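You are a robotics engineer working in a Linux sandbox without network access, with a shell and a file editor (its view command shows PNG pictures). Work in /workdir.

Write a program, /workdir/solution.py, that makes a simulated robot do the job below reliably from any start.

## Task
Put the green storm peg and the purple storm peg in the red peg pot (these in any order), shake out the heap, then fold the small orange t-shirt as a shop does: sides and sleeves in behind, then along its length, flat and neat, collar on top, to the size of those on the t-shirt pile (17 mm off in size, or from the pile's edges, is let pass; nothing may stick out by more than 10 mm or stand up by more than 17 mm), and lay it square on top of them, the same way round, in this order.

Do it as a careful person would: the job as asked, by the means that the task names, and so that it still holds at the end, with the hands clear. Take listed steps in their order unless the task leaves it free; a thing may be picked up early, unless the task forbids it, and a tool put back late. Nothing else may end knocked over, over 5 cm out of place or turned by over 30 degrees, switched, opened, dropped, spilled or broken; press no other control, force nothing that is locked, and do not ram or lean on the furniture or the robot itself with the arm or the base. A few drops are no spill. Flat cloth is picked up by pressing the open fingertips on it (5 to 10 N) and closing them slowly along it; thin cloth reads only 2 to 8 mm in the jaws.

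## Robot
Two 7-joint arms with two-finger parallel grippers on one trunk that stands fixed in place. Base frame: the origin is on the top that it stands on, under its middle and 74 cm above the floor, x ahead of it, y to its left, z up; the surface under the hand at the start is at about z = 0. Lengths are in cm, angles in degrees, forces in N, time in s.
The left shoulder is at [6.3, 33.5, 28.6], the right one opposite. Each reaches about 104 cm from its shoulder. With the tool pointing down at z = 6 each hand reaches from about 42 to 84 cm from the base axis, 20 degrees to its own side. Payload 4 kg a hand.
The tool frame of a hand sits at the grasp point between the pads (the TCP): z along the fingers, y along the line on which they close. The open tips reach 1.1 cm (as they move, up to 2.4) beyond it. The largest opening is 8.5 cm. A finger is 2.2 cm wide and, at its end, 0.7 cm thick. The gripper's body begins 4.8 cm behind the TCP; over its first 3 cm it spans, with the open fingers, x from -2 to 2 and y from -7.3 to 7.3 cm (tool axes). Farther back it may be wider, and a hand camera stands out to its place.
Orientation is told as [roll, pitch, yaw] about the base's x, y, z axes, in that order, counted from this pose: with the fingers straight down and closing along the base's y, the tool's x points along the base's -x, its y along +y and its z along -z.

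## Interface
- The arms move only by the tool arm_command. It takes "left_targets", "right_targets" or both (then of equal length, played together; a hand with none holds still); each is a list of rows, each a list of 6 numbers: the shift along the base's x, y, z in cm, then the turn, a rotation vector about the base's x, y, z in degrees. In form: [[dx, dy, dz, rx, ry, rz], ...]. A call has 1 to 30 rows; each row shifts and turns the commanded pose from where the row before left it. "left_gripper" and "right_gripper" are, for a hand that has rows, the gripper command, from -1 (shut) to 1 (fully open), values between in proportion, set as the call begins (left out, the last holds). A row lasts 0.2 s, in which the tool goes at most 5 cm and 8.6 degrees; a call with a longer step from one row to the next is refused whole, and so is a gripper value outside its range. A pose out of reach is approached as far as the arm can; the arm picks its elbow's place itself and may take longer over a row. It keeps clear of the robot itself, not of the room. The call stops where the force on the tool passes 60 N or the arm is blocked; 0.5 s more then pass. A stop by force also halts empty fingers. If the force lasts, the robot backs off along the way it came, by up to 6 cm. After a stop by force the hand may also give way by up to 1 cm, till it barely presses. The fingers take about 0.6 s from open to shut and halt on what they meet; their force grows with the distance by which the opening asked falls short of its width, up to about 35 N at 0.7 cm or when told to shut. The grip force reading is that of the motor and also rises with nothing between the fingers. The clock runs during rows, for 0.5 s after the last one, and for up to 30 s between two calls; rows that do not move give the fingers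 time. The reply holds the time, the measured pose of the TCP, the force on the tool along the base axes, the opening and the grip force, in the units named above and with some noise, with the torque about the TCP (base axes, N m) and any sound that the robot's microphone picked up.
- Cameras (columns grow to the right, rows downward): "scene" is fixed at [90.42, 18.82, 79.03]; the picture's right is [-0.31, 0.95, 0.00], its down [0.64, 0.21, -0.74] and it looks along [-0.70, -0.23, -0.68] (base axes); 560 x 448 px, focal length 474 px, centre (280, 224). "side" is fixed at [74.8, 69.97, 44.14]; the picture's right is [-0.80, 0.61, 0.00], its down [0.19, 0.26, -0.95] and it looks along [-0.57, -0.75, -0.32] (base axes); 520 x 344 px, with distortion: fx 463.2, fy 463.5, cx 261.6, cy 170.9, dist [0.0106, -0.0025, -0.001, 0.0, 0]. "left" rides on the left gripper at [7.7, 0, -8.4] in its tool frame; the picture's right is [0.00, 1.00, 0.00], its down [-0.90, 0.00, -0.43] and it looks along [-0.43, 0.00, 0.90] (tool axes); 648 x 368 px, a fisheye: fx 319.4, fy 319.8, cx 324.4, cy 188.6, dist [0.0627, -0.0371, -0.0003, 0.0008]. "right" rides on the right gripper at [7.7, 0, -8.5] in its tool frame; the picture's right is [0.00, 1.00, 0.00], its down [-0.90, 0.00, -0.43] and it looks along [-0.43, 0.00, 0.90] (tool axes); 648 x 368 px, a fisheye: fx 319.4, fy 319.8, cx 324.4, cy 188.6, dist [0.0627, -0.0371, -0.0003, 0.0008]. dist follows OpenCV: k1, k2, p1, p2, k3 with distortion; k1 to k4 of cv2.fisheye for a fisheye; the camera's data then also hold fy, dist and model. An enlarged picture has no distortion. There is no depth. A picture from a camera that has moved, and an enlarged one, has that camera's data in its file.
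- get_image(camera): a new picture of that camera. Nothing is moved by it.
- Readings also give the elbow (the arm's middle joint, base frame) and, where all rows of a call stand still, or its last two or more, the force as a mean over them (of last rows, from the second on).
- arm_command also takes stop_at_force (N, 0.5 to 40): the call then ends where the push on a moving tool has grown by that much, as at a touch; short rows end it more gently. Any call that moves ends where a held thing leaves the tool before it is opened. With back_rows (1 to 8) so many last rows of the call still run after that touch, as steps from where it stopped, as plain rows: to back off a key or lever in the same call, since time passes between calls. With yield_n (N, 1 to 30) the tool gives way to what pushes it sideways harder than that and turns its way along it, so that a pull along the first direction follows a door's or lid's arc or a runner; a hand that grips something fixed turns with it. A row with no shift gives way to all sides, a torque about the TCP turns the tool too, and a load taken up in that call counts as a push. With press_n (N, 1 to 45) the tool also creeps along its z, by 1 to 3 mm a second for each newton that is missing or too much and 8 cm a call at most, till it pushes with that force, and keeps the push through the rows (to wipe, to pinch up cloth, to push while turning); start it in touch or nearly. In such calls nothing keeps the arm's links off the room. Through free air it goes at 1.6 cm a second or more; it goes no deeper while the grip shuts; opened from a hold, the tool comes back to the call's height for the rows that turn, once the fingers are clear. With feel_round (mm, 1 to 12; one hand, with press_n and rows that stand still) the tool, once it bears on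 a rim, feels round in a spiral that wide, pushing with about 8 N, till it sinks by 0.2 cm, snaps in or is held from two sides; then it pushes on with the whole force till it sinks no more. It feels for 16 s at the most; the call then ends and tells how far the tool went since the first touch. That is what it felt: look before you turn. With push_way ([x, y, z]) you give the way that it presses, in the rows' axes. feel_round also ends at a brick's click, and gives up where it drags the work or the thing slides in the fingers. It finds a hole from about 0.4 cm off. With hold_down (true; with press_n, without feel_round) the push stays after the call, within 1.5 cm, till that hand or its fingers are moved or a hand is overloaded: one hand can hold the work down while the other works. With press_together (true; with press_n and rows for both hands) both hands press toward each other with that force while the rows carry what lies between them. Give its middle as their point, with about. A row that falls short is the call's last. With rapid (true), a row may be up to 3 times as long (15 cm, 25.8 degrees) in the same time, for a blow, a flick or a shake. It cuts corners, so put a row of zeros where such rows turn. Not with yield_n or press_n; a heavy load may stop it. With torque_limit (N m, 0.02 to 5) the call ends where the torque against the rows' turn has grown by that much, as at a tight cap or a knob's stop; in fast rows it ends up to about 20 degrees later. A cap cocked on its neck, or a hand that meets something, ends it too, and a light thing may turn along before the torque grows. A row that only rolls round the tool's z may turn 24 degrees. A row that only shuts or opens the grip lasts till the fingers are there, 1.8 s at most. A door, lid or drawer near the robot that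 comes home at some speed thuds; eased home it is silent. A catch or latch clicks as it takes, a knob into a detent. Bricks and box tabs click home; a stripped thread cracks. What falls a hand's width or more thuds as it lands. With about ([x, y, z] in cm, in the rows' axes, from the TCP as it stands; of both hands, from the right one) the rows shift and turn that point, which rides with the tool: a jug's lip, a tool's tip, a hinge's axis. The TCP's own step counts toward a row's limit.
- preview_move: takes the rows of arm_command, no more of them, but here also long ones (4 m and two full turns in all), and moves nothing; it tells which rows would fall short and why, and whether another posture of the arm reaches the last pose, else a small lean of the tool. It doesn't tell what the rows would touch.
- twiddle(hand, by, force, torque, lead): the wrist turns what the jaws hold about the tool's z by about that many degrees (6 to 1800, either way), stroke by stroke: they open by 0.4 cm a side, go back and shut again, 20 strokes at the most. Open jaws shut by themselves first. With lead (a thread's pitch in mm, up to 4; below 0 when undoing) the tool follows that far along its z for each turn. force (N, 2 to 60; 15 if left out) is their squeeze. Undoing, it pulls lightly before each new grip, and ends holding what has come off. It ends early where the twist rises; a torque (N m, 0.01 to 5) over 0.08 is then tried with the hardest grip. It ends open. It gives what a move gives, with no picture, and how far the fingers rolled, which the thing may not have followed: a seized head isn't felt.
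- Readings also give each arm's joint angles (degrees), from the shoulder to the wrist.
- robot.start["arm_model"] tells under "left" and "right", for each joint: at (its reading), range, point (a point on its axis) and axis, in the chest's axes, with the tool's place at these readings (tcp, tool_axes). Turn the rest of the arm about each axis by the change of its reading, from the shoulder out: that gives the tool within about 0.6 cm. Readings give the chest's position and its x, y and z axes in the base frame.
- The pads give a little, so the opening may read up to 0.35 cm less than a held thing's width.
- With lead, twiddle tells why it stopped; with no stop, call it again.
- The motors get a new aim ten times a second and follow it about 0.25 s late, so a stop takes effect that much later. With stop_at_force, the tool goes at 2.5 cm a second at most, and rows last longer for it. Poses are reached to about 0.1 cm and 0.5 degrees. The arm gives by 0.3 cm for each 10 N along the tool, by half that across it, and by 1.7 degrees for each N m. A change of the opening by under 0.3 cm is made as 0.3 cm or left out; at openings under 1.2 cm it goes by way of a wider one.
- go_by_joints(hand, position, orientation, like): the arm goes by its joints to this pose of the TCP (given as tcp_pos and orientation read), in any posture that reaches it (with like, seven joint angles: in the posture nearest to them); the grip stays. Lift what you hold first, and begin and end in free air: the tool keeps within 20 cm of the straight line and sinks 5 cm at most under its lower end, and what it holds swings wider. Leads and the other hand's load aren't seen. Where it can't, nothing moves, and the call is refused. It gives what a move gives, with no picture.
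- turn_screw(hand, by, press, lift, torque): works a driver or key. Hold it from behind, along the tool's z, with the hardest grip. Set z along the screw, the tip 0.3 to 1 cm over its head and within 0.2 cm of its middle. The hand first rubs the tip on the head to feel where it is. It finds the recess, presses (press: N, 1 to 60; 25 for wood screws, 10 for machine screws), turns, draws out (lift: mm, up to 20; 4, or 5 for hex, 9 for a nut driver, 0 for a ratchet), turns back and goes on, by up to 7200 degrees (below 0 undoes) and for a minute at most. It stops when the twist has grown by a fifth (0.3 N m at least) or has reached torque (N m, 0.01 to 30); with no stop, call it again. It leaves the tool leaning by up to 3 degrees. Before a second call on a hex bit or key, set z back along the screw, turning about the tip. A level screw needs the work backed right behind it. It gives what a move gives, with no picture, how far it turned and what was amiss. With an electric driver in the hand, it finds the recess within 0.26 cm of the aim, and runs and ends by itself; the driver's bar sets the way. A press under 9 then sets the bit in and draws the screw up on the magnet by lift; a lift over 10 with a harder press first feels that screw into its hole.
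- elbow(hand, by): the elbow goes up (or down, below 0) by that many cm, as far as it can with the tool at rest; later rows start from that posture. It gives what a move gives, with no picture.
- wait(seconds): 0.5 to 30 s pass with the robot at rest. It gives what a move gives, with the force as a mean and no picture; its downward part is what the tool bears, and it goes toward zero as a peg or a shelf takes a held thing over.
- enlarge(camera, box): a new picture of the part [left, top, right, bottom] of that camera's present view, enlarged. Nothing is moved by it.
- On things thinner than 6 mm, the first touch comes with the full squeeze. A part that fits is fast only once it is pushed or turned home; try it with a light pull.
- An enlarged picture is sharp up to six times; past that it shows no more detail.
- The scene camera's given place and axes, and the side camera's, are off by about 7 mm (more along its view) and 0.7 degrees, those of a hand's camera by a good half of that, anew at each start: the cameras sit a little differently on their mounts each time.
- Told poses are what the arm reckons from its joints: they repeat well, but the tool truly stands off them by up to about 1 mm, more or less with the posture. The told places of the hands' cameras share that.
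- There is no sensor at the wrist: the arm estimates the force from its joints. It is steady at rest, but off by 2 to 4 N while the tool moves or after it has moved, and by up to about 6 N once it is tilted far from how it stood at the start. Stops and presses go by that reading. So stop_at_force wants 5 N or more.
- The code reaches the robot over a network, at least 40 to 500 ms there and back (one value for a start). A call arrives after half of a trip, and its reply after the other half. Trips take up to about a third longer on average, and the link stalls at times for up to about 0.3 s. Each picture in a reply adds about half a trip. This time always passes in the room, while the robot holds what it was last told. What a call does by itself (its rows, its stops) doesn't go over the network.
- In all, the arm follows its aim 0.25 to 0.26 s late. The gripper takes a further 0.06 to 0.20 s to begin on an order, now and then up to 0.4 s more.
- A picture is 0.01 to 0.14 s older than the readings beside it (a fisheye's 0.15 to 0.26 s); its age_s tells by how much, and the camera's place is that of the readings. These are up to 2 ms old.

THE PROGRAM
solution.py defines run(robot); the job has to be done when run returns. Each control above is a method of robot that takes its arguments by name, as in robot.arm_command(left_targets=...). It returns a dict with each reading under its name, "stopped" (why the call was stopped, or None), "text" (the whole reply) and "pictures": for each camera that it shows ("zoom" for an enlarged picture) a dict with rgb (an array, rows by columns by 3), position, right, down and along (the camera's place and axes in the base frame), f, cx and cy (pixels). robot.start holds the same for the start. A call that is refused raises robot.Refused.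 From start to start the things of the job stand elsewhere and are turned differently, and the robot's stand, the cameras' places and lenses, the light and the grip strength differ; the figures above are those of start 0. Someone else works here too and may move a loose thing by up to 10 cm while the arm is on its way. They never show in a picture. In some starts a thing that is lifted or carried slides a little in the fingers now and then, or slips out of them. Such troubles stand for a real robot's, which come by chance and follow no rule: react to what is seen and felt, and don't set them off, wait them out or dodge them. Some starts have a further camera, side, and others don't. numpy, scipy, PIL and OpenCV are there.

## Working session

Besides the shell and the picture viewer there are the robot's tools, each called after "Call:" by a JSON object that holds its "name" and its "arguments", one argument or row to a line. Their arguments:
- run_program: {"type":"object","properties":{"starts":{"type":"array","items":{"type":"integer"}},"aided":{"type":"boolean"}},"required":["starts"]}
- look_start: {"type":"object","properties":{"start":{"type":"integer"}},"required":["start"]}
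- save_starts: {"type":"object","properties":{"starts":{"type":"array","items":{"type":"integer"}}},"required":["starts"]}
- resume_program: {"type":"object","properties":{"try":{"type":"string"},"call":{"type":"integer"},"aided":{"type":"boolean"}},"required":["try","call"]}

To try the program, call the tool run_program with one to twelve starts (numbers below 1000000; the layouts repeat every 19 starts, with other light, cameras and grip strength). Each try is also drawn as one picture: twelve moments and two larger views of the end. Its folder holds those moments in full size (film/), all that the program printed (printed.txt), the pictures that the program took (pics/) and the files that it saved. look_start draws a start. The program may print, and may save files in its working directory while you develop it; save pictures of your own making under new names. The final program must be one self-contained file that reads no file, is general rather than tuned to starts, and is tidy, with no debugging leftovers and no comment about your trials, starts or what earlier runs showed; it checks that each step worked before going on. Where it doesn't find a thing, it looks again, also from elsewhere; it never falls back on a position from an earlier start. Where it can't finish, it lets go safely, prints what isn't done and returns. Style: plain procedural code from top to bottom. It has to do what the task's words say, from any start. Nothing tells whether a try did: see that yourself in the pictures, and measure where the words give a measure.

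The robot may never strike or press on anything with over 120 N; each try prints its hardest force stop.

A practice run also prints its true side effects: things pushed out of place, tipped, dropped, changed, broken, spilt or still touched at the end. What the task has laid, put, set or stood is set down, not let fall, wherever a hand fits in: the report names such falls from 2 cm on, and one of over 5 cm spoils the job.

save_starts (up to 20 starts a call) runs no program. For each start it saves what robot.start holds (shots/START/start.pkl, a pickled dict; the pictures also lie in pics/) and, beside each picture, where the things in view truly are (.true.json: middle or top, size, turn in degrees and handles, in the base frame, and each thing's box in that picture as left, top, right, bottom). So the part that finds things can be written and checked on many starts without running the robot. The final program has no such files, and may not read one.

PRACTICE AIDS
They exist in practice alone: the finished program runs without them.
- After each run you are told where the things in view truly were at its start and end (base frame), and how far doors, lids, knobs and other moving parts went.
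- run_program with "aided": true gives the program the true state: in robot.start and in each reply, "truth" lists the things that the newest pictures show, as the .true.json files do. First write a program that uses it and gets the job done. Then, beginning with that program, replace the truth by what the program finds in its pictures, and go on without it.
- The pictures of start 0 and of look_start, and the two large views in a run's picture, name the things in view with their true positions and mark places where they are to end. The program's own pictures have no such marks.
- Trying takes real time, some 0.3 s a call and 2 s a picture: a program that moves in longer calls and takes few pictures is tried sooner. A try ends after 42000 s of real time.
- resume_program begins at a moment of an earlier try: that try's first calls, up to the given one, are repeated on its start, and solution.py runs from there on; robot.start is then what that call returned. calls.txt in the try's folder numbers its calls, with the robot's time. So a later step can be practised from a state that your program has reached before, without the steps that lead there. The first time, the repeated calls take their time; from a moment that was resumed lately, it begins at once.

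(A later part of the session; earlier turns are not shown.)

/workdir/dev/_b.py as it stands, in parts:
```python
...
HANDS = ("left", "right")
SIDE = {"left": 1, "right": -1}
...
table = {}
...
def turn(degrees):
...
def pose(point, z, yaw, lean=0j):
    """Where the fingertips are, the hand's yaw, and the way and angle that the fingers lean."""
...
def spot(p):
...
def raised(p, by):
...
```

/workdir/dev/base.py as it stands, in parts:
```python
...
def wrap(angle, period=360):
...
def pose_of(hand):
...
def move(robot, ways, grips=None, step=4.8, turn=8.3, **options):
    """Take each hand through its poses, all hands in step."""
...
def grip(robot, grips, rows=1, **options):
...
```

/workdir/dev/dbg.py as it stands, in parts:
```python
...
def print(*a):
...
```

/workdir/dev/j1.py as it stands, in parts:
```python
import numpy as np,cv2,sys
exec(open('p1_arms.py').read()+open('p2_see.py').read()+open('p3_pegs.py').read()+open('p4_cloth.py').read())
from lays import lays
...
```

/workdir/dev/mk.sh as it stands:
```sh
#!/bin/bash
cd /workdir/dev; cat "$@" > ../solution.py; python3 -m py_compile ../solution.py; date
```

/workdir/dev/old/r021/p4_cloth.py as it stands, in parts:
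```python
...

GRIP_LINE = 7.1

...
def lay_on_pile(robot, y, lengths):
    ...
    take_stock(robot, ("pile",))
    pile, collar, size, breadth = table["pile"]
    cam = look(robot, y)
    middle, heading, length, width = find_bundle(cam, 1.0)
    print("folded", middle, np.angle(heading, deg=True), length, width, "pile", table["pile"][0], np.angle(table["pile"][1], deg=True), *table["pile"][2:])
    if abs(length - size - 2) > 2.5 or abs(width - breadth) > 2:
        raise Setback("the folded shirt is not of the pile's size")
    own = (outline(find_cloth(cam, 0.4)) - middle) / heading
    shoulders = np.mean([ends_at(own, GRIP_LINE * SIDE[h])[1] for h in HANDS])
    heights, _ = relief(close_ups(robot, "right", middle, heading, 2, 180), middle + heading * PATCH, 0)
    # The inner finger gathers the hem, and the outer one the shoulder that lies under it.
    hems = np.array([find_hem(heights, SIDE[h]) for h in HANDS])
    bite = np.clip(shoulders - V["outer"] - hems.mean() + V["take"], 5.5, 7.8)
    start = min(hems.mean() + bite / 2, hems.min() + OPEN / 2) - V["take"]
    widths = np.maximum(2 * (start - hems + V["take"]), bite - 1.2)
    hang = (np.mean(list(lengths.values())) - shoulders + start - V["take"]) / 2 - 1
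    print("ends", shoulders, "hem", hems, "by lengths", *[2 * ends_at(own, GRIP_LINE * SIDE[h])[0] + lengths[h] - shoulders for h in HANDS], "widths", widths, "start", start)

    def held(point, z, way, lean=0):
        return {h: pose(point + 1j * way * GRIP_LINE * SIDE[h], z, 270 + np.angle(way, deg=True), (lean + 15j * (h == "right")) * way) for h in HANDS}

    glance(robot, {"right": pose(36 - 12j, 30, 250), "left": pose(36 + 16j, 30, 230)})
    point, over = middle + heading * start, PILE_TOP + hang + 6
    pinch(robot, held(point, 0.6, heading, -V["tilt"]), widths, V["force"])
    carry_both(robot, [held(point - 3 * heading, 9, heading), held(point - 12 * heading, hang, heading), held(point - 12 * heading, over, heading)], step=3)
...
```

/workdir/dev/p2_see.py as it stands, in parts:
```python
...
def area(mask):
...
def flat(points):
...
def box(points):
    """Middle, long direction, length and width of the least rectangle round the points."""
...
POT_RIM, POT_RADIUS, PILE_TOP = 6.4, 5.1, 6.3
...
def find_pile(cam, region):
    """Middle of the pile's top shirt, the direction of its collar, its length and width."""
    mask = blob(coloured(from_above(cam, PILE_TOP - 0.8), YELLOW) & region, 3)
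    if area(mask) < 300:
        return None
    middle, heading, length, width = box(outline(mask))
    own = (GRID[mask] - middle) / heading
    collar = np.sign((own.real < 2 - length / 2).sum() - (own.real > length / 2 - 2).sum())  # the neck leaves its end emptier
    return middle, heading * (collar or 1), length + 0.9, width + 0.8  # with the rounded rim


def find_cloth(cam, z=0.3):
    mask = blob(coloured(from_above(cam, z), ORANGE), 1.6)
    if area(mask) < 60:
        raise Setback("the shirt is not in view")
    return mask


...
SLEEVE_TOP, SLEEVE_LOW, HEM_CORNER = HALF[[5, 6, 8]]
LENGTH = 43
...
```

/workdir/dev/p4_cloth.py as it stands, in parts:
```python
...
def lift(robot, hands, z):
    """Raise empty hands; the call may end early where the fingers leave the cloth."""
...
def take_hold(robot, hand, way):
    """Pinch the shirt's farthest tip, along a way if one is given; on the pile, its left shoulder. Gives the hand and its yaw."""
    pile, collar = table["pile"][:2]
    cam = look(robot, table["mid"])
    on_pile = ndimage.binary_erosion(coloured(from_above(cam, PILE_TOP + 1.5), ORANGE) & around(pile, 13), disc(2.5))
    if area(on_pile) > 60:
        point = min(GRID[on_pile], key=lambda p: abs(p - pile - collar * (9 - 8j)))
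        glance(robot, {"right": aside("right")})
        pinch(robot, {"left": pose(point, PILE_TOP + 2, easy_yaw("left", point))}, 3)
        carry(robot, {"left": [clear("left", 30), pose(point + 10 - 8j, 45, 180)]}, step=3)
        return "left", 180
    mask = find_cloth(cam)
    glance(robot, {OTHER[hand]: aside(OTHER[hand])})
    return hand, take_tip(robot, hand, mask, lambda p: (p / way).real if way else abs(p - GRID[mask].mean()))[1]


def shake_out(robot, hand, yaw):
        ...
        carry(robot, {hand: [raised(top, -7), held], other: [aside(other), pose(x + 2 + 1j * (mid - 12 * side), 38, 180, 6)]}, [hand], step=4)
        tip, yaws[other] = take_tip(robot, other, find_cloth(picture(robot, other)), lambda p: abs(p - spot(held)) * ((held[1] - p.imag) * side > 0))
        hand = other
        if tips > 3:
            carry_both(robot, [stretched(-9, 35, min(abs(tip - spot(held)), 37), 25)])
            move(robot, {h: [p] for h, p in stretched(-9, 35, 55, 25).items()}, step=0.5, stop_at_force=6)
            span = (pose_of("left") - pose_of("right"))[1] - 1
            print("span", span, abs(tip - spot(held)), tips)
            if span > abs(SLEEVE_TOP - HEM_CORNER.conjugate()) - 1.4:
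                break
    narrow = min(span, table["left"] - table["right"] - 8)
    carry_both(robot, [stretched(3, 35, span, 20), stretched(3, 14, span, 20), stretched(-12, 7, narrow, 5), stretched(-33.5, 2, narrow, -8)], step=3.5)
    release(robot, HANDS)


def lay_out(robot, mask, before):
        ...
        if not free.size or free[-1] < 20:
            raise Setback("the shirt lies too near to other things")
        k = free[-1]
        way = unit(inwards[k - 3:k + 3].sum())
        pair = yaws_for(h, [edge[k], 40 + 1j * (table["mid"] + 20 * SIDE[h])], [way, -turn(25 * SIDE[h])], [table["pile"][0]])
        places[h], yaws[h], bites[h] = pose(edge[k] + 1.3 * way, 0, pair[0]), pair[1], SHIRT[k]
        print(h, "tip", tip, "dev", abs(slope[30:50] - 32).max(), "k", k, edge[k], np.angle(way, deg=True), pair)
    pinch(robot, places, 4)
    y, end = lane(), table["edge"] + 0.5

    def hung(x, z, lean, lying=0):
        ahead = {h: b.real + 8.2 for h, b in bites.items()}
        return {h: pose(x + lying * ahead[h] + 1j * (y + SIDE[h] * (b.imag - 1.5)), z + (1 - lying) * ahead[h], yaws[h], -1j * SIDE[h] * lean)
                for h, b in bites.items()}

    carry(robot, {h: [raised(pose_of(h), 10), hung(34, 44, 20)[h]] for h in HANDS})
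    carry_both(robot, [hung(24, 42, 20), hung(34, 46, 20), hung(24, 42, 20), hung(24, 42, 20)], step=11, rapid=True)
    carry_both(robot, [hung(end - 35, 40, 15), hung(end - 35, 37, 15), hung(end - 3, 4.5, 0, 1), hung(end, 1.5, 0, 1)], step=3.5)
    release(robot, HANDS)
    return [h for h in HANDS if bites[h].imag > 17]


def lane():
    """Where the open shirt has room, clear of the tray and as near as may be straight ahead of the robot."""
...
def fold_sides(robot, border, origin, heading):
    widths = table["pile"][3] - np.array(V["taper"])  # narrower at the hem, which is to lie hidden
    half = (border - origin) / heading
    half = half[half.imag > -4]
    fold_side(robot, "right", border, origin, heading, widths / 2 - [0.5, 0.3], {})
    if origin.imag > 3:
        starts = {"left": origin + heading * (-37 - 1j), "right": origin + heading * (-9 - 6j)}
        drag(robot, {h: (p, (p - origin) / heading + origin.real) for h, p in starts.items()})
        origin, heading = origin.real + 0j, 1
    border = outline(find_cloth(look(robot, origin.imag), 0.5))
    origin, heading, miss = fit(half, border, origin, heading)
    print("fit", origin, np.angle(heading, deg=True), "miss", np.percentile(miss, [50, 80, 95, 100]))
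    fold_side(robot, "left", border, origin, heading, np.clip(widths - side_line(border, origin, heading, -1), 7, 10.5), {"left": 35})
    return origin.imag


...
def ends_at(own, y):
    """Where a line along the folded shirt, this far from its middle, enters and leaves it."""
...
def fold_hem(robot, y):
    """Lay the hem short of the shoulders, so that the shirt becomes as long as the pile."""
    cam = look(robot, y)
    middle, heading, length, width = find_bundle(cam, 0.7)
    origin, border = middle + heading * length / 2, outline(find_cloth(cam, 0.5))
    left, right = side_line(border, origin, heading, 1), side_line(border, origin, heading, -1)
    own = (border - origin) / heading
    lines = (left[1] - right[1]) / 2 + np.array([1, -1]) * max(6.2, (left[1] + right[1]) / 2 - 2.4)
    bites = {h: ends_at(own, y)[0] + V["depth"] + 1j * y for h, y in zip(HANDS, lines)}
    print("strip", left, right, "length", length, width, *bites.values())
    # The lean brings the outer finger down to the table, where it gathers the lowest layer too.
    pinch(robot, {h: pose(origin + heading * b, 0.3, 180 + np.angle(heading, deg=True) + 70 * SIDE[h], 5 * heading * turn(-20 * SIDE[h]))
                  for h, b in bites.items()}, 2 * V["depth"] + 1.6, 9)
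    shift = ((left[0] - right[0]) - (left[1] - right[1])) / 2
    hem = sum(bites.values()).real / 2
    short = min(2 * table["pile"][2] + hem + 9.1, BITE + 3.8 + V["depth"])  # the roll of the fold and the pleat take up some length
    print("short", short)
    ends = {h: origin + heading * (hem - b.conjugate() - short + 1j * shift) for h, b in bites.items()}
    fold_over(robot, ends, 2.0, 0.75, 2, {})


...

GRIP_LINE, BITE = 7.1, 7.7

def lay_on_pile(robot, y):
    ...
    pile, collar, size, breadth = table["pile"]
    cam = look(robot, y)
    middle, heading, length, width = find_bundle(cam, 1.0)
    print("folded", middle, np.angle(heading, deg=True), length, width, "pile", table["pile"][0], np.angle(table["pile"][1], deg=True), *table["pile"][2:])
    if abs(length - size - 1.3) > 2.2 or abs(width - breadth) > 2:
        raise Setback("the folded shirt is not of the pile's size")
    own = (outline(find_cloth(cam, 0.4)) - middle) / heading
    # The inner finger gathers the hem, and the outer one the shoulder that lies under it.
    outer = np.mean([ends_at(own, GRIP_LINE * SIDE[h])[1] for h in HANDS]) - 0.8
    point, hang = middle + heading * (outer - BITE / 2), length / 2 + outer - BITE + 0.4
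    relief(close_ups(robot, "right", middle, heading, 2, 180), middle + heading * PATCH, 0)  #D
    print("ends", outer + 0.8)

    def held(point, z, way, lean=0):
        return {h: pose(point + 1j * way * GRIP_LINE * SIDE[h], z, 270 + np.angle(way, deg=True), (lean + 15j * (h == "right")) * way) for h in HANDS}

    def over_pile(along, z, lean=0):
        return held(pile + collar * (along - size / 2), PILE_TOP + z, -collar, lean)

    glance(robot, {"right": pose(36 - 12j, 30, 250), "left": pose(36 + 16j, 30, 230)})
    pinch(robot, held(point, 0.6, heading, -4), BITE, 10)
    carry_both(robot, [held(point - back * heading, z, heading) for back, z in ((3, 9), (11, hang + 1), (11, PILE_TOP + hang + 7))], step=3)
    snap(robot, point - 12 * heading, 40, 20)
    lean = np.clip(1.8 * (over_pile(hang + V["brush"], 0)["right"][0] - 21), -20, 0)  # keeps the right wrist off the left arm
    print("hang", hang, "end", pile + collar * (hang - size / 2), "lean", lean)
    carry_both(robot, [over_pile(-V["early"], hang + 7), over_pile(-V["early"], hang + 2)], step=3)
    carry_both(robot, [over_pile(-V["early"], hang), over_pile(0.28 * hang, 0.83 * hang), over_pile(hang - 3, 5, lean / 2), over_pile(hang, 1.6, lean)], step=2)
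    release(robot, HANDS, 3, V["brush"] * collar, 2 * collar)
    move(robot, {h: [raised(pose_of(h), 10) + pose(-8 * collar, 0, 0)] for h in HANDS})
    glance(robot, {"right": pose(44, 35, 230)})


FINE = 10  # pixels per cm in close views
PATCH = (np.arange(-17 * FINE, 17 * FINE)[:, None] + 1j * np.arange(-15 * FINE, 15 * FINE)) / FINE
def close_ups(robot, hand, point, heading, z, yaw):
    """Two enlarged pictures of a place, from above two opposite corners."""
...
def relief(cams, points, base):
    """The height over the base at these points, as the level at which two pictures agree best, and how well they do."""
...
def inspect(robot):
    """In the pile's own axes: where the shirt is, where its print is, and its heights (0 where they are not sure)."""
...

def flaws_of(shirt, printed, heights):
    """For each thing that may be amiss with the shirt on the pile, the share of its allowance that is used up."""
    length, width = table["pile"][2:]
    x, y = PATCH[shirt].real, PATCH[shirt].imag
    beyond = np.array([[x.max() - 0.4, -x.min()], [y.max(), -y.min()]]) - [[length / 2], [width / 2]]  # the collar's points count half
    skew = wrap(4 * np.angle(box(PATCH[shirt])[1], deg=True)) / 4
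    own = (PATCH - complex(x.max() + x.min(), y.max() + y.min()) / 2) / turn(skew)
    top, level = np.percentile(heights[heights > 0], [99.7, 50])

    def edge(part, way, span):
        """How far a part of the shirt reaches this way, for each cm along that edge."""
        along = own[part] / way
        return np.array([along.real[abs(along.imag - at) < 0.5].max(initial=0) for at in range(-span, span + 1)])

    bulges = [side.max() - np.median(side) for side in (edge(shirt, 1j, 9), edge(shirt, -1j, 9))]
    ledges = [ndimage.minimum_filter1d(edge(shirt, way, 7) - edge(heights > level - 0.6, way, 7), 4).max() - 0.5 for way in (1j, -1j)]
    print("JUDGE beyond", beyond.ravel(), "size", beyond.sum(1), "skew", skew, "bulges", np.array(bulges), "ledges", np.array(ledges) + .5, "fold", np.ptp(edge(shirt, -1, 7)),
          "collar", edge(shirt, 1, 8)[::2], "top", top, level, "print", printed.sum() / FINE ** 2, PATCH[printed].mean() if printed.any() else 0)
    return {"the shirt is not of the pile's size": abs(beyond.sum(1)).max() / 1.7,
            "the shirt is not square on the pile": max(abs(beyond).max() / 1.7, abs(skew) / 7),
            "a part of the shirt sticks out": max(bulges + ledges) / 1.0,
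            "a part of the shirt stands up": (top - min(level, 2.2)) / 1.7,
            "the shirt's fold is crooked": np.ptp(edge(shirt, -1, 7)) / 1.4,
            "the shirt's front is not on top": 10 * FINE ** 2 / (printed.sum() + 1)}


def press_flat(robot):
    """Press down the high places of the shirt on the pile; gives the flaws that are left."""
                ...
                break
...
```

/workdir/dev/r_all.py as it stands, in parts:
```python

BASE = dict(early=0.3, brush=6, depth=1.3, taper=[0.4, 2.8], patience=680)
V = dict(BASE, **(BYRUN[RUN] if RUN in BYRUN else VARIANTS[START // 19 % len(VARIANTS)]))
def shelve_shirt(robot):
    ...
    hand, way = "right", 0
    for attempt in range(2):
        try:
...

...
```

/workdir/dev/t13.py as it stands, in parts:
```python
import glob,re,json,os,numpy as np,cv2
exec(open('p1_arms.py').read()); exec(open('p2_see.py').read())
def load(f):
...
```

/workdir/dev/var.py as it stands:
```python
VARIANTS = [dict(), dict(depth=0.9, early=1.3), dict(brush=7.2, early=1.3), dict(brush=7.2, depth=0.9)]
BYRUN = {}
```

```bash
cd /workdir/dev; mkdir -p old/r022; cp p*.py dbg.py r_all.py var.py old/r022/; python3 - <<'E'
s=open('p2_see.py').read()
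old=s[s.index("    collar = np.sign((own.real < 2"):s.index("def find_cloth")]
new='''    collar = heading * (np.sign((own.real < 2 - length / 2).sum() - (own.real > length / 2 - 2).sum()) or 1)  # the neck's end is emptier
    return middle + 0.3 * collar, collar * turn(-1.5), length + 0.9, width + 0.8  # the rim is rounded and a little uneven


'''
s=s.replace(old,new); open('p2_see.py','w').write(s)

s=open('p4_cloth.py').read()
def rep(a,b):
    global s
    assert s.count(a)==1,a
    s=s.replace(a,b)
rep("- HEM_CORNER.conjugate()) - 1.4:","- HEM_CORNER.conjugate()) - 0.5:")
rep('''    y, end = lane(), table["edge"] + 0.5
''','''    sleeves = [h for h in HANDS if bites[h].imag > 17]
    y, end = lane(), table["edge"] + (0.5 if sleeves or misfit < 11 else -5.5)  # what may be a bunch stays on the table
''')
rep("hung(end - 35, 40, 15), hung(end - 35, 37, 15)",'hung(begin, 40, 15), hung(begin, 37, 15)')
rep('''    y, end = lane(), table["edge"] + (0.5 if sleeves or misfit < 11 else -5.5)  # what may be a bunch stays on the table
''','''    y, begin = lane(), table["edge"] - 34.5
    end = begin + (35 if sleeves or misfit < 11 else 29)  # what may be a bunch has to stay on the table
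''')
rep("    return [h for h in HANDS if bites[h].imag > 17]\n","    return sleeves\n")
rep('V["taper"]','[0.4, 2.8]')
rep('+ V["depth"] + 1j * y','+ 1.3 + 1j * y')
rep('2 * V["depth"] + 1.6, 9)','4.2, 9)')
rep('BITE + 3.8 + V["depth"])','12.8)')
rep("GRIP_LINE, BITE = 7.1, 7.7","GRIP_LINE = 7.1")
old=s[s.index("    outer = np.mean([ends_at"):s.index("    def held(point, z, way")]
rep(old,'''    shoulders = np.mean([ends_at(own, GRIP_LINE * SIDE[h])[1] for h in HANDS])
    hem = LENGTH - 1 - 1.5 * length
    pleat = np.clip(shoulders - hem + 3, 7.9, 9.6)
    bite = min(pleat - 0.8, 8.3)
    point, hang = middle + heading * (shoulders - pleat + bite / 2), length / 2 + shoulders - pleat + 0.4
    relief(close_ups(robot, "right", middle, heading, 2, 180), middle + heading * PATCH, 0)  #D
    print("ends", shoulders, "pleat", pleat)  #D

''')
rep("held(point, 0.6, heading, -4), BITE, 10)","held(point, 0.6, heading, -4), bite, 10)")
rep("collar * (along - size / 2), PILE_TOP + z","collar * (along - size / 2 - 0.5), PILE_TOP + z")
rep('''over_pile(hang + V["brush"], 0)''','over_pile(hang + brush, 0)')
rep("    lean = np.clip(1.8",'''    brush = pleat - 1.3 + (V["gap"] - 3) / 2 + V["extra"]
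    lean = np.clip(1.8''')
rep("(hang - size / 2), ","(hang - size / 2 - 0.5), ")
s=s.replace('-V["early"]','-1.3')
rep('HANDS, 3, V["brush"] * collar','HANDS, V["gap"], brush * collar')
s=s[:s.index("def flaws_of")]+'''def placing(shirt):
    """The shirt's middle and turn as against the pile's, and by how much it is longer and wider."""
    points = PATCH[shirt]
    low, high = flat(points).min(0), flat(points).max(0) - [0.4, 0]  # the collar's points count half
    return spot(high + low) / 2, wrap(4 * np.angle(box(points)[1], deg=True)) / 4, high - low - table["pile"][2:]


def flaws_of(shirt, printed, heights):
    """For each thing that may be amiss with the shirt on the pile, the share of its allowance that is used up."""
    offset, skew, excess = placing(shirt)
    own = (PATCH - offset) / turn(skew)
    top, level = np.percentile(heights[heights > 0], [99.7, 50])

    def edge(part, way, span):
        """How far a part of the shirt reaches this way, for each cm along that edge."""
        along = own[part] / way
        return np.array([along.real[abs(along.imag - at) < 0.5].max(initial=0) for at in range(-span, span + 1)])

    bulges = [side.max() - np.median(side) for side in (edge(shirt, 1j, 9), edge(shirt, -1j, 9))]
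    ledges = [ndimage.minimum_filter1d(edge(shirt, way, 7) - edge(heights > level - 0.6, way, 7), 4).max() - 0.5 for way in (1j, -1j)]
    beyond = excess[:, None] / 2 + flat(offset).T * [1, -1]  #D
    print("JUDGE beyond", beyond.ravel(), "size", beyond.sum(1), "skew", skew, "bulges", np.array(bulges), "ledges", np.array(ledges) + .5, "fold", np.ptp(edge(shirt, -1, 7)), "collar", edge(shirt, 1, 8)[::2], "top", top, level, "print", printed.sum() / FINE ** 2, PATCH[printed].mean() if printed.any() else 0)  #D
    return {"the shirt is not of the pile's size": abs(excess).max() / 1.7,
            "the shirt is not square on the pile": max((abs(flat(offset)) + abs(excess) / 2).max() / 1.7, abs(skew) / 7),
            "a part of the shirt sticks out": max(bulges + ledges) / 1.0,
            "a part of the shirt stands up": (top - min(level, 2.2)) / 1.7,
            "the shirt's fold is crooked": np.ptp(edge(shirt, -1, 7)) / 1.4,
            "the shirt's front is not on top": 10 * FINE ** 2 / (printed.sum() + 1)}


def on_pile(place, z, yaw):
    """A pose in the pile's own axes."""
    pile, collar = table["pile"][:2]
    return pose(pile + collar * place, PILE_TOP + z, yaw + np.angle(-collar, deg=True))


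def press(robot, p, width, force):
    move(robot, {"left": [raised(p, 7), raised(p, 7), p]}, {"left": width}, step=[4.4, 4.4, 2])
    grip(robot, ["left"], width, 4, press_n=force)


def flatten(robot, heights, most):
    """Stroke a standing collar out and press the other high places down."""
    length, width = table["pile"][2:]
    level = np.median(heights[heights > 0])
    for side in (1, -1):
        part = (PATCH.real > 4) & (PATCH.imag * side > 0)
        if heights[part].max() > level + 0.7:
            print("STROKE", side, heights[part].max())  #D
            way = [on_pile(x + 4.5j * side, z, 180) for x, z in ((0, 9), (0, 9), (1, 2.8), (7, 1.7), (length / 2 + 0.5, 0.9), (length / 2 + 2, 9))]
            move(robot, {"left": way}, {"left": 3.5}, step=[4.4, 4.4, 2.5, 1.5, 1.5, 3])
            heights[part] = 0
    for _ in range(most):
        peak = PATCH.flat[heights.argmax()]
        if heights.max() < min(level + 0.4, 2.7):
            break
        heights[abs(PATCH - peak) < 5] = 0
        place = np.clip(peak.real, 3.5 - length / 2, length / 2 - 3.5) + 1j * np.clip(peak.imag, 2 - width / 2, width / 2 - 2)
        press(robot, on_pile(place, 1.2, 270), 3.5, 15)
        lift(robot, ["left"], PILE_TOP + 8)


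def slide(robot, offset, skew, force=6):
    """Slide the shirt under pressed fingertips to the middle of the pile."""
    print("SLIDE", offset, skew, force)  #D
    press(robot, on_pile(offset - 1, 0.6, 270 + skew), 7.5, force)
    move(robot, {"left": [pose_of("left") - pose(table["pile"][1] * offset, 0, skew)]}, step=0.4, twist=1.5, press_n=force)
    lift(robot, ["left"], PILE_TOP + 8)


def neaten(robot):
    """Make the shirt lie flat and square on the pile; gives the flaws that are left."""
    shirt, printed, heights = inspect(robot)
    flaws_of(shirt, printed, heights)  #D
    for presses in (6, 4, 3):
        flatten(robot, heights, presses)
        shirt, printed, heights = inspect(robot)
        flaws = flaws_of(shirt, printed, heights)
        if flaws["a part of the shirt stands up"] < 0.55:
            break
    print("RESULT", {k[-12:]: round(float(v), 2) for k, v in flaws.items()})  #D
    for offset, skew, force in V["slides"]:  #D
        slide(robot, offset, skew, force)  #D
        flaws_of(*inspect(robot))  #D
    return flaws
'''
rep("    on_pile = ndimage.binary_erosion","    on_top = ndimage.binary_erosion")
rep("area(on_pile) > 60","area(on_top) > 60")
rep("GRID[on_pile]","GRID[on_top]")
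open('p4_cloth.py','w').write(s)
open('var.py','w').write('''VARIANTS = [dict(gap=5, extra=0, slides=[(1.2, 0, 4), (1.2j, 0, 4), (0j, 5, 4), (-1.2-1.2j, -5, 4)]),
            dict(gap=5, extra=1.5, slides=[(1.2, 0, 7), (1.2j, 0, 7), (0j, 5, 7), (-1.2-1.2j, -5, 7)]),
            dict(gap=7, extra=0.5, slides=[(1.2, 0, 11), (1.2j, 0, 11), (0j, 5, 11), (-1.2-1.2j, -5, 11)])]
BYRUN = {}
''')
s=open('r_all.py').read()
rep("BASE = dict(early=0.3, brush=6, depth=1.3, taper=[0.4, 2.8], patience=680)","BASE = dict(patience=500)")
rep("range(2)","range(1)"); rep("press_flat","neaten")
open('r_all.py','w').write(s)
E
cat f5.py; cat fake.py | head -60
```

```text
"""dry run of the last steps on a synthetic scene"""
from fake import *
sys.path.insert(0,'/workdir'); import solution as S
from solution import *
if os.path.exists('log.txt'): os.remove('log.txt')
os.system('rm -f rel_*.npz')
S.snap=lambda *a:0
rng=np.random.default_rng(0); TEX=cv2.GaussianBlur(rng.normal(size=(1500,1500)).astype(np.float32),(0,0),1.2)
scene=[]
def rect(c,h,x0,x1,w): return lambda p:(((p-c)/h).real>x0)&(((p-c)/h).real<x1)&(abs(((p-c)/h).imag)<w)
O,Y,W=(200,100,50),(190,170,40),(240,235,200)
def render(cam,w,h):
    u,v=np.meshgrid(np.arange(w),np.arange(h)); R=rays(dict(cam,fy=cam.get('fy',cam['f'])),np.c_[u.ravel(),v.ravel()].astype(float)) if 'dist' in cam else np.c_[(u.ravel()-cam['cx'])/cam['f'],(v.ravel()-cam['cy'])/cam['f'],np.ones(u.size)]@np.array([cam['right'],cam['down'],cam['along']])
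    im=np.zeros((u.size,3))
    for z,f,c in [(0,lambda p:p==p,(130,140,150))]+sorted(scene,key=lambda s:s[0]):
        t=(z-cam['position'][2])/np.minimum(R[:,2],-1e-3); p=cam['position'][0]+t*R[:,0]+1j*(cam['position'][1]+t*R[:,1]); m=f(p)
        im[m]=np.array(c)*(1+0.2*TEX[(p[m].real*10).astype(int)%1500,(p[m].imag*10).astype(int)%1500])[:,None]
    return dict(cam,rgb=np.clip(im,0,255).astype(np.uint8).reshape(h,w,3))
def cam_of(hand):
    p,R=fk(hand,r.q[hand]); a=np.array([-.43,0,.9]); a/=np.linalg.norm(a)
    return dict(position=p+R@[7.7,0,-8.4],right=R@[0,1,0],down=R@np.cross(a,[0,1,0]),along=R@a,f=319.4,fy=319.8,cx=324,cy=188,dist=[.06,-.037,0,0])
def zoom(camera,box):
    c=cam_of(camera); a=rays(c,np.array([[324.,118.]]))[0]; d=np.cross(a,c['right'])
    return {'pictures':{'zoom':render(dict(position=c['position'],right=c['right'],down=d,along=a,f=850,cx=320,cy=320),640,640)}}
for pile,ang in ((28.4+48.6j,-177),(35.6+48.9j,160),(30.6+52.9j,-148)):
    r=Fake(6,lambda c:render(cam_of(c),648,368)); r.enlarge=zoom
    R=Logged(r); S.note(r.start); h=turn(ang); S.table.update(edge=55,mid=5,left=36,right=-20,pot=25-27j,pile=(pile,h,22.8,18.9))
    S.swing_to(R,"left", pose(40 + 35j, 38, 150)); S.swing_to(R,"right", pose(40 - 25j, 38, 210)); S.take_stock=lambda *a:0
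    scene[:]=[(6,rect(pile,h,-11.3,11.3,9.4),Y),(.7,rect(54,1,-43.5,0,9.2),O)]
    S.fold_hem(R,0)
    scene[1:]=[(.5,rect(42,1,-12.2,12.2,9.4),O),(2.2,rect(42,1,-12.2,6,9.4),O)]
    S.lay_on_pile(R,0)
    scene[1:]=[(8.2,rect(pile+.5,h,-11.2,11,9.4),O),(8.3,rect(pile,h,-11,-4,3),W),(9.9,rect(pile+5j*h,h,0,3,2),O)]
    S.print(S.press_flat(R)); S.print(S.take_hold(R,"right",1))
"""kinematic stand-in for the robot: catches programming errors and unreachable poses before a slow run"""
from kin import *
from util import load
import json, glob, sys, os
class Fake:
    class Refused(Exception): pass
    def __init__(s,i,pics):
        s.start=pickle.load(open(f'/workdir/shots/{i}/start.pkl','rb')); s.t=0; s.pics=pics
        s.q={h:np.array(s.start[h+'_joint angles']) for h in HANDS}; s.w={h:8.5 for h in HANDS}
    def reply(s,text=''):
        r={'stopped':None,'text':text,'time_s':round(s.t,1),'pictures':{}}
        for h in HANDS:
            p,R=fk(h,s.q[h])
            r[h+'_tcp_pos']=list(p); r[h+'_orientation']=list(Rotation.from_matrix(R@DOWN).as_euler('xyz',degrees=True))
            r[h+'_wrist_force']=[0,0,0]; r[h+'_grip_width']=round(s.w[h],1); r[h+'_joint angles']=list(s.q[h]); r[h+'_grasp_force']=0
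        return r
    def go_by_joints(s,hand,position,orientation,like):
        json.dumps([position,orientation,like])
        s.q[hand],e=ik(hand,np.array(position),Rotation.from_euler('xyz',orientation,degrees=True).as_matrix()@DOWN,like); s.t+=6
        return s.reply()
    def arm_command(s,**k):
        json.dumps(k); text=''; n=0
        for h in HANDS:
            rows=k.get(h+'_targets')
            if rows is None:
                assert h+'_gripper' not in k
                continue
            assert 1<=len(rows)<=30 and n in (0,len(rows)); n=len(rows)
            if h+'_gripper' in k: s.w[h]=max(.3,(k[h+'_gripper']+1)*4.25)
            p,R=fk(h,s.q[h]); m=3 if k.get('rapid') else 1; worst=0; t=''
            for r in rows:
                assert np.linalg.norm(r[:3])<=5*m and np.linalg.norm(r[3:])<=8.6*m, r
                p=p+r[:3]; R=Rotation.from_rotvec(r[3:],degrees=True).as_matrix()@R
                s.q[h],e=ik(h,p,R,s.q[h]); 
                if e>max(.3,worst): worst=e; t=f'{h} short {e:.1f} at {np.round(p)} q {np.round(s.q[h])}\n'
            text+=t
        s.t+=n*.2+.7
        return s.reply(text)
    def get_image(s,camera):
        s.t+=.6
        return {'stopped':None,'text':'','pictures':{camera:s.pics(camera)}}
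    def wait(s,seconds): s.t+=seconds; return s.reply()
```

```bash
cd /workdir/dev; sed -i 's/S.press_flat(R)/S.neaten(R)/; s/rect(pile+5j\*h,h,0,3,2)/rect(pile+5j*h,h,3,9,2)/' f5.py; ./mk.sh p1_arms.py p2_see.py p3_pegs.py p4_cloth.py dbg.py var.py r_all.py; time python3 f5.py; grep -v "^[0-9]* .*close_ups left" log.txt | grep "short\|JUDGE\|STROKE\|ends\|hang\|flatten\|slide" | cut -c1-220 | head -60; python3 -c "
print([(s,s%19,s//19%3) for s in (855+3,855+12,855+7,855+2,874+17,874+0,874+5,874+14,893+13,893+18,893+6,893+10)])"
```

```text
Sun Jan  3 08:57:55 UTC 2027
short 12.2
ends 12.4 pleat 9.6
hang 15.4 end (25+48.4j) lean -8.9
JUDGE beyond [-1.3  0.4  0.  -0. ] size [-0.9  0. ] skew 0.0 bulges [0. 0.] ledges [0.6 0.6] fold 0.0 collar [11.4 11.4 11.4 11.4 11.4 11.4 11.4 11.4 11.4] top 3.7 1.9 print 42.8 (-7.7-0.1j)
STROKE 1 3.7
38 neaten/flatten/move t 80.2 real 6   L[15.3,43.4,15.3,183,-3.3,-3.7] w3.5 F[0,0,0] q[-58,-8,-8,142,-1,51,48]
39 neaten/flatten/press/move t 84.1 real 6   L[25.5,42.9,7.5,273,-1.8,-0.9] w3.5 F[0,0,0] q[-47,16,-24,141,14,27,-81]
40 neaten/flatten/press/grip t 85.6 real 6   L[25.5,42.9,7.5,273,-1.8,-0.9] w3.5 F[0,0,0] q[-47,16,-24,141,14,27,-81]
41 neaten/flatten/lift/move t 86.9 real 6   L[25.5,42.9,14.3,273,-1.8,-0.9] w3.5 F[0,0,0] q[-56,4,-29,134,2,45,-68]
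JUDGE beyond [-1.2  0.4  0.  -0. ] size [-0.8  0. ] skew 0.0 bulges [0. 0.] ledges [0.6 0.6] fold 0.0 collar [11.3 11.3 11.3 11.4 11.3 11.3 11.3 11.3 11.3] top 3.7 1.9 print 42.8 (-7.7-0.1j)
STROKE 1 3.7
46 neaten/flatten/move t 97.0 real 9   L[15.3,43.4,15.3,183,-3.3,-3.7] w3.5 F[0,0,0] q[-119,-15,-55,141,-13,54,71]
47 neaten/flatten/press/move t 100.9 real 9   L[25.5,42.7,7.5,273,-2.7,-1.3] w3.5 F[0,0,0] q[-152,-49,-85,140,-55,63,11]
48 neaten/flatten/press/grip t 102.4 real 9   L[25.5,42.7,7.5,273,-2.7,-1.3] w3.5 F[0,0,0] q[-152,-49,-85,140,-55,63,11]
49 neaten/flatten/lift/move t 103.7 real 9   L[25.5,42.7,14.3,273,-2.7,-1.3] w3.5 F[0,0,0] q[-142,-44,-72,133,-42,72,1]
JUDGE beyond [-1.2  0.4  0.  -0. ] size [-0.8  0. ] skew 0.0 bulges [0. 0.] ledges [0.6 0.6] fold 0.0 collar [11.3 11.3 11.3 11.4 11.3 11.3 11.3 11.3 11.3] top 3.7 1.9 print 42.8 (-7.7-0.1j)
STROKE 1 3.7
55 neaten/flatten/move t 119.8 real 12   L[15.3,43.4,15.3,183,-3.3,-3.7] w3.5 F[0,0,0] q[-32,-9,15,142,3,51,42]
56 neaten/flatten/press/move t 123.7 real 12   L[25.5,42.6,7.5,273,-2.7,-1.3] w3.5 F[0,0,0] q[-29,15,-3,141,2,27,-68]
57 neaten/flatten/press/grip t 125.2 real 12   L[25.5,42.6,7.5,273,-2.7,-1.3] w3.5 F[0,0,0] q[-29,15,-3,141,2,27,-68]
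58 neaten/flatten/lift/move t 126.5 real 12   L[25.5,42.6,14.3,273,-2.7,-1.3] w3.5 F[0,0,0] q[-30,3,-4,134,0,46,-67]
JUDGE beyond [-1.3  0.4  0.  -0. ] size [-0.9  0. ] skew 0.0 bulges [0. 0.] ledges [0.6 0.6] fold 0.0 collar [11.4 11.4 11.4 11.4 11.4 11.4 11.4 11.4 11.4] top 3.7 1.9 print 42.8 (-7.7-0.1j)
63 neaten/slide/press/move t 133.0 real 15   L[28.2,48.6,6.9,273,0,-0.0] w7.5 F[0,0,0] q[-38,19,-4,135,3,26,-61]
64 neaten/slide/press/grip t 134.5 real 15   L[28.2,48.6,6.9,273,0,-0.0] w7.5 F[0,0,0] q[-38,19,-4,135,3,26,-61]
65 neaten/slide/move t 136.0 real 15   L[29.4,48.7,6.9,273,0,-0.0] w7.5 F[0,0,0] q[-37,20,-4,134,3,27,-62]
66 neaten/slide/lift/move t 137.3 real 15   L[29.4,48.7,14.3,273,0,-0.0] w7.5 F[0,0,0] q[-38,9,-5,127,1,44,-60]
JUDGE beyond [-1.3  0.4  0.  -0. ] size [-0.9  0. ] skew 0.0 bulges [0. 0.] ledges [0.6 0.6] fold 0.0 collar [11.4 11.4 11.4 11.4 11.4 11.4 11.4 11.4 11.4] top 3.7 1.9 print 42.8 (-7.7-0.1j)
71 neaten/slide/press/move t 143.8 real 17   L[29.5,47.5,6.9,273,0,-0.0] w7.5 F[0,0,0] q[-39,19,-8,135,6,26,-68]
72 neaten/slide/press/grip t 145.3 real 17   L[29.5,47.5,6.9,273,0,-0.0] w7.5 F[0,0,0] q[-39,19,-8,135,6,26,-68]
73 neaten/slide/move t 146.8 real 17   L[29.4,48.7,6.9,273,-0,0.0] w7.5 F[0,0,0] q[-41,20,-8,134,6,27,-66]
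74 neaten/slide/lift/move t 148.1 real 17   L[29.4,48.7,14.3,273,-0,0.0] w7.5 F[0,0,0] q[-43,9,-11,127,2,44,-62]
JUDGE beyond [-1.3  0.4  0.  -0. ] size [-0.9  0. ] skew 0.0 bulges [0. 0.] ledges [0.6 0.6] fold 0.0 collar [11.4 11.4 11.4 11.4 11.4 11.4 11.4 11.4 11.4] top 3.7 1.9 print 42.8 (-7.7-0.1j)
79 neaten/slide/press/move t 154.6 real 19   L[29.4,48.7,6.9,278,0,-0.0] w7.5 F[0,0,0] q[-45,20,-14,133,11,27,-75]
80 neaten/slide/press/grip t 156.1 real 19   L[29.4,48.7,6.9,278,0,-0.0] w7.5 F[0,0,0] q[-45,20,-14,133,11,27,-75]
81 neaten/slide/move t 157.6 real 19   L[29.4,48.7,6.9,273,-0,0.0] w7.5 F[0,0,0] q[-46,21,-15,133,12,27,-71]
82 neaten/slide/lift/move t 158.9 real 19   L[29.4,48.7,14.3,273,-0,0.0] w7.5 F[0,0,0] q[-51,10,-20,127,5,44,-64]
JUDGE beyond [-1.2  0.4  0.  -0. ] size [-0.8  0. ] skew 0.0 bulges [0. 0.] ledges [0.6 0.6] fold 0.0 collar [11.3 11.3 11.3 11.4 11.3 11.3 11.3 11.3 11.3] top 3.7 1.9 print 42.8 (-7.7-0.1j)
87 neaten/slide/press/move t 165.4 real 22   L[30.5,49.9,6.9,268,0,-0.0] w7.5 F[0,0,0] q[-56,24,-27,130,21,30,-75]
88 neaten/slide/press/grip t 166.9 real 22   L[30.5,49.9,6.9,268,0,-0.0] w7.5 F[0,0,0] q[-56,24,-27,130,21,30,-75]
89 neaten/slide/move t 168.6 real 22   L[29.4,48.7,6.9,273,0,-0.0] w7.5 F[0,0,0] q[-54,22,-25,133,20,28,-80]
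90 neaten/slide/lift/move t 169.9 real 22   L[29.4,48.7,14.3,273,0,-0.0] w7.5 F[0,0,0] q[-63,11,-33,126,9,44,-69]
JUDGE beyond [-1.2  0.4  0.  -0. ] size [-0.8  0. ] skew 0.0 bulges [0. 0.] ledges [0.6 0.6] fold 0.0 collar [11.3 11.3 11.3 11.3 11.3 11.3 11.3 11.3 11.3] top 3.7 1.9 print 42.8 (-7.7-0.1j)
short 12.2
ends 12.4 pleat 9.6
hang 15.4 end (32.4+50.1j) lean 0.0
JUDGE beyond [-1.2  0.3 -0.1  0.2] size [-0.9  0. ] skew 0.0 bulges [0. 0.] ledges [0.6 0.6] fold 0.0 collar [11.4 11.4 11.4 11.4 11.4 11.4 11.4 11.4 11.4] top 3.6 1.9 print 43.0 (-7.7-0.1j)
STROKE 1 3.6
38 neaten/flatten/move t 80.0 real 30   L[22.4,48.9,9.9,160,-0,0.0] w3.5 F[0,0,0] q[-94,18,-59,139,28,35,32]
39 neaten/flatten/move t 81.1 real 30   L[21.5,49.3,15.3,160,-0,0.0] w3.5 F[0,0,0] q[-120,8,-78,133,11,46,55]
40 neaten/flatten/press/move t 85.0 real 30   L[31,45.8,7.5,250,0,-0.0] w3.5 F[0,0,0] q[-57,23,-38,133,28,32,-72]
41 neaten/flatten/press/grip t 86.5 real 30   L[31,45.8,7.5,250,0,-0.0] w3.5 F[0,0,0] q[-57,23,-38,133,28,32,-72]
42 neaten/flatten/lift/move t 87.8 real 30   L[31,45.8,14.3,250,0,-0.0] w3.5 F[0,0,0] q[-69,14,-48,126,14,45,-59]
JUDGE beyond [-1.2  0.3 -0.1  0.2] size [-0.9  0. ] skew 0.0 bulges [0. 0.] ledges [0.6 0.6] fold 0.0 collar [11.4 11.4 11.4 11.4 11.4 11.4 11.4 11.4 11.4] top 3.6 1.9 print 43.0 (-7.7-0.1j)
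STROKE 1 3.6
48 neaten/flatten/move t 103.9 real 33   L[22.4,48.9,9.9,160,0,0.0] w3.5 F[0,0,0] q[-40,9,5,140,-2,31,66]
49 neaten/flatten/move t 105.0 real 33   L[21.5,49.3,15.3,160,0,0.0] w3.5 F[0,0,0] q[-41,0,6,135,0,45,67]
50 neaten/flatten/press/move t 108.9 real 33   L[31,45.8,7.5,250,-0,0.0] w3.5 F[0,0,0] q[-25,18,3,134,-2,28,-41]
51 neaten/flatten/press/grip t 110.4 real 33   L[31,45.8,7.5,250,-0,0.0] w3.5 F[0,0,0] q[-25,18,3,134,-2,28,-41]
52 neaten/flatten/lift/move t 111.7 real 33   L[31,45.8,14.3,250,0,0.0] w3.5 F[0,0,0] q[-25,8,3,128,-1,44,-42]
JUDGE beyond [-1.2  0.3 -0.1  0.2] size [-0.9  0. ] skew 0.0 bulges [0. 0.] ledges [0.6 0.6] fold 0.0 collar [11.4 11.4 11.4 11.4 11.4 11.4 11.4 11.4 11.4] top 3.6 1.9 print 43.0 (-7.7-0.1j)
[(858, 3, 0), (867, 12, 0), (862, 7, 0), (857, 2, 0), (891, 17, 1), (874, 0, 1), (879, 5, 1), (888, 14, 1), (906, 13, 2), (911, 18, 2), (899, 6, 2), (903, 10, 2)]
real	1m14.956s
user	1m11.670s
sys	0m3.855s
```

```bash
cd /workdir/dev; python3 - <<'E'
s=open('p4_cloth.py').read()
def rep(a,b):
    global s
    assert s.count(a)==1,a
    s=s.replace(a,b)
rep("def on_pile(place, z, yaw):","def on_pile(place, z, yaw, lean=0):")
rep("yaw + np.angle(-collar, deg=True))\n","yaw + np.angle(-collar, deg=True), lean * collar)\n")
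rep("z, 180) for x, z in","z, 180, 10) for x, z in")
rep("(length / 2 + 2, 9))","(length / 2 + 1, 9))")
open('p4_cloth.py','w').write(s)
E
./mk.sh p1_arms.py p2_see.py p3_pegs.py p4_cloth.py dbg.py var.py r_all.py; python3 names.py ../solution.py
```

```text
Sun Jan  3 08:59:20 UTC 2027
unused {'run', 'traceback', 'peek'}
unused local shelve_shirt {'attempt'}
```

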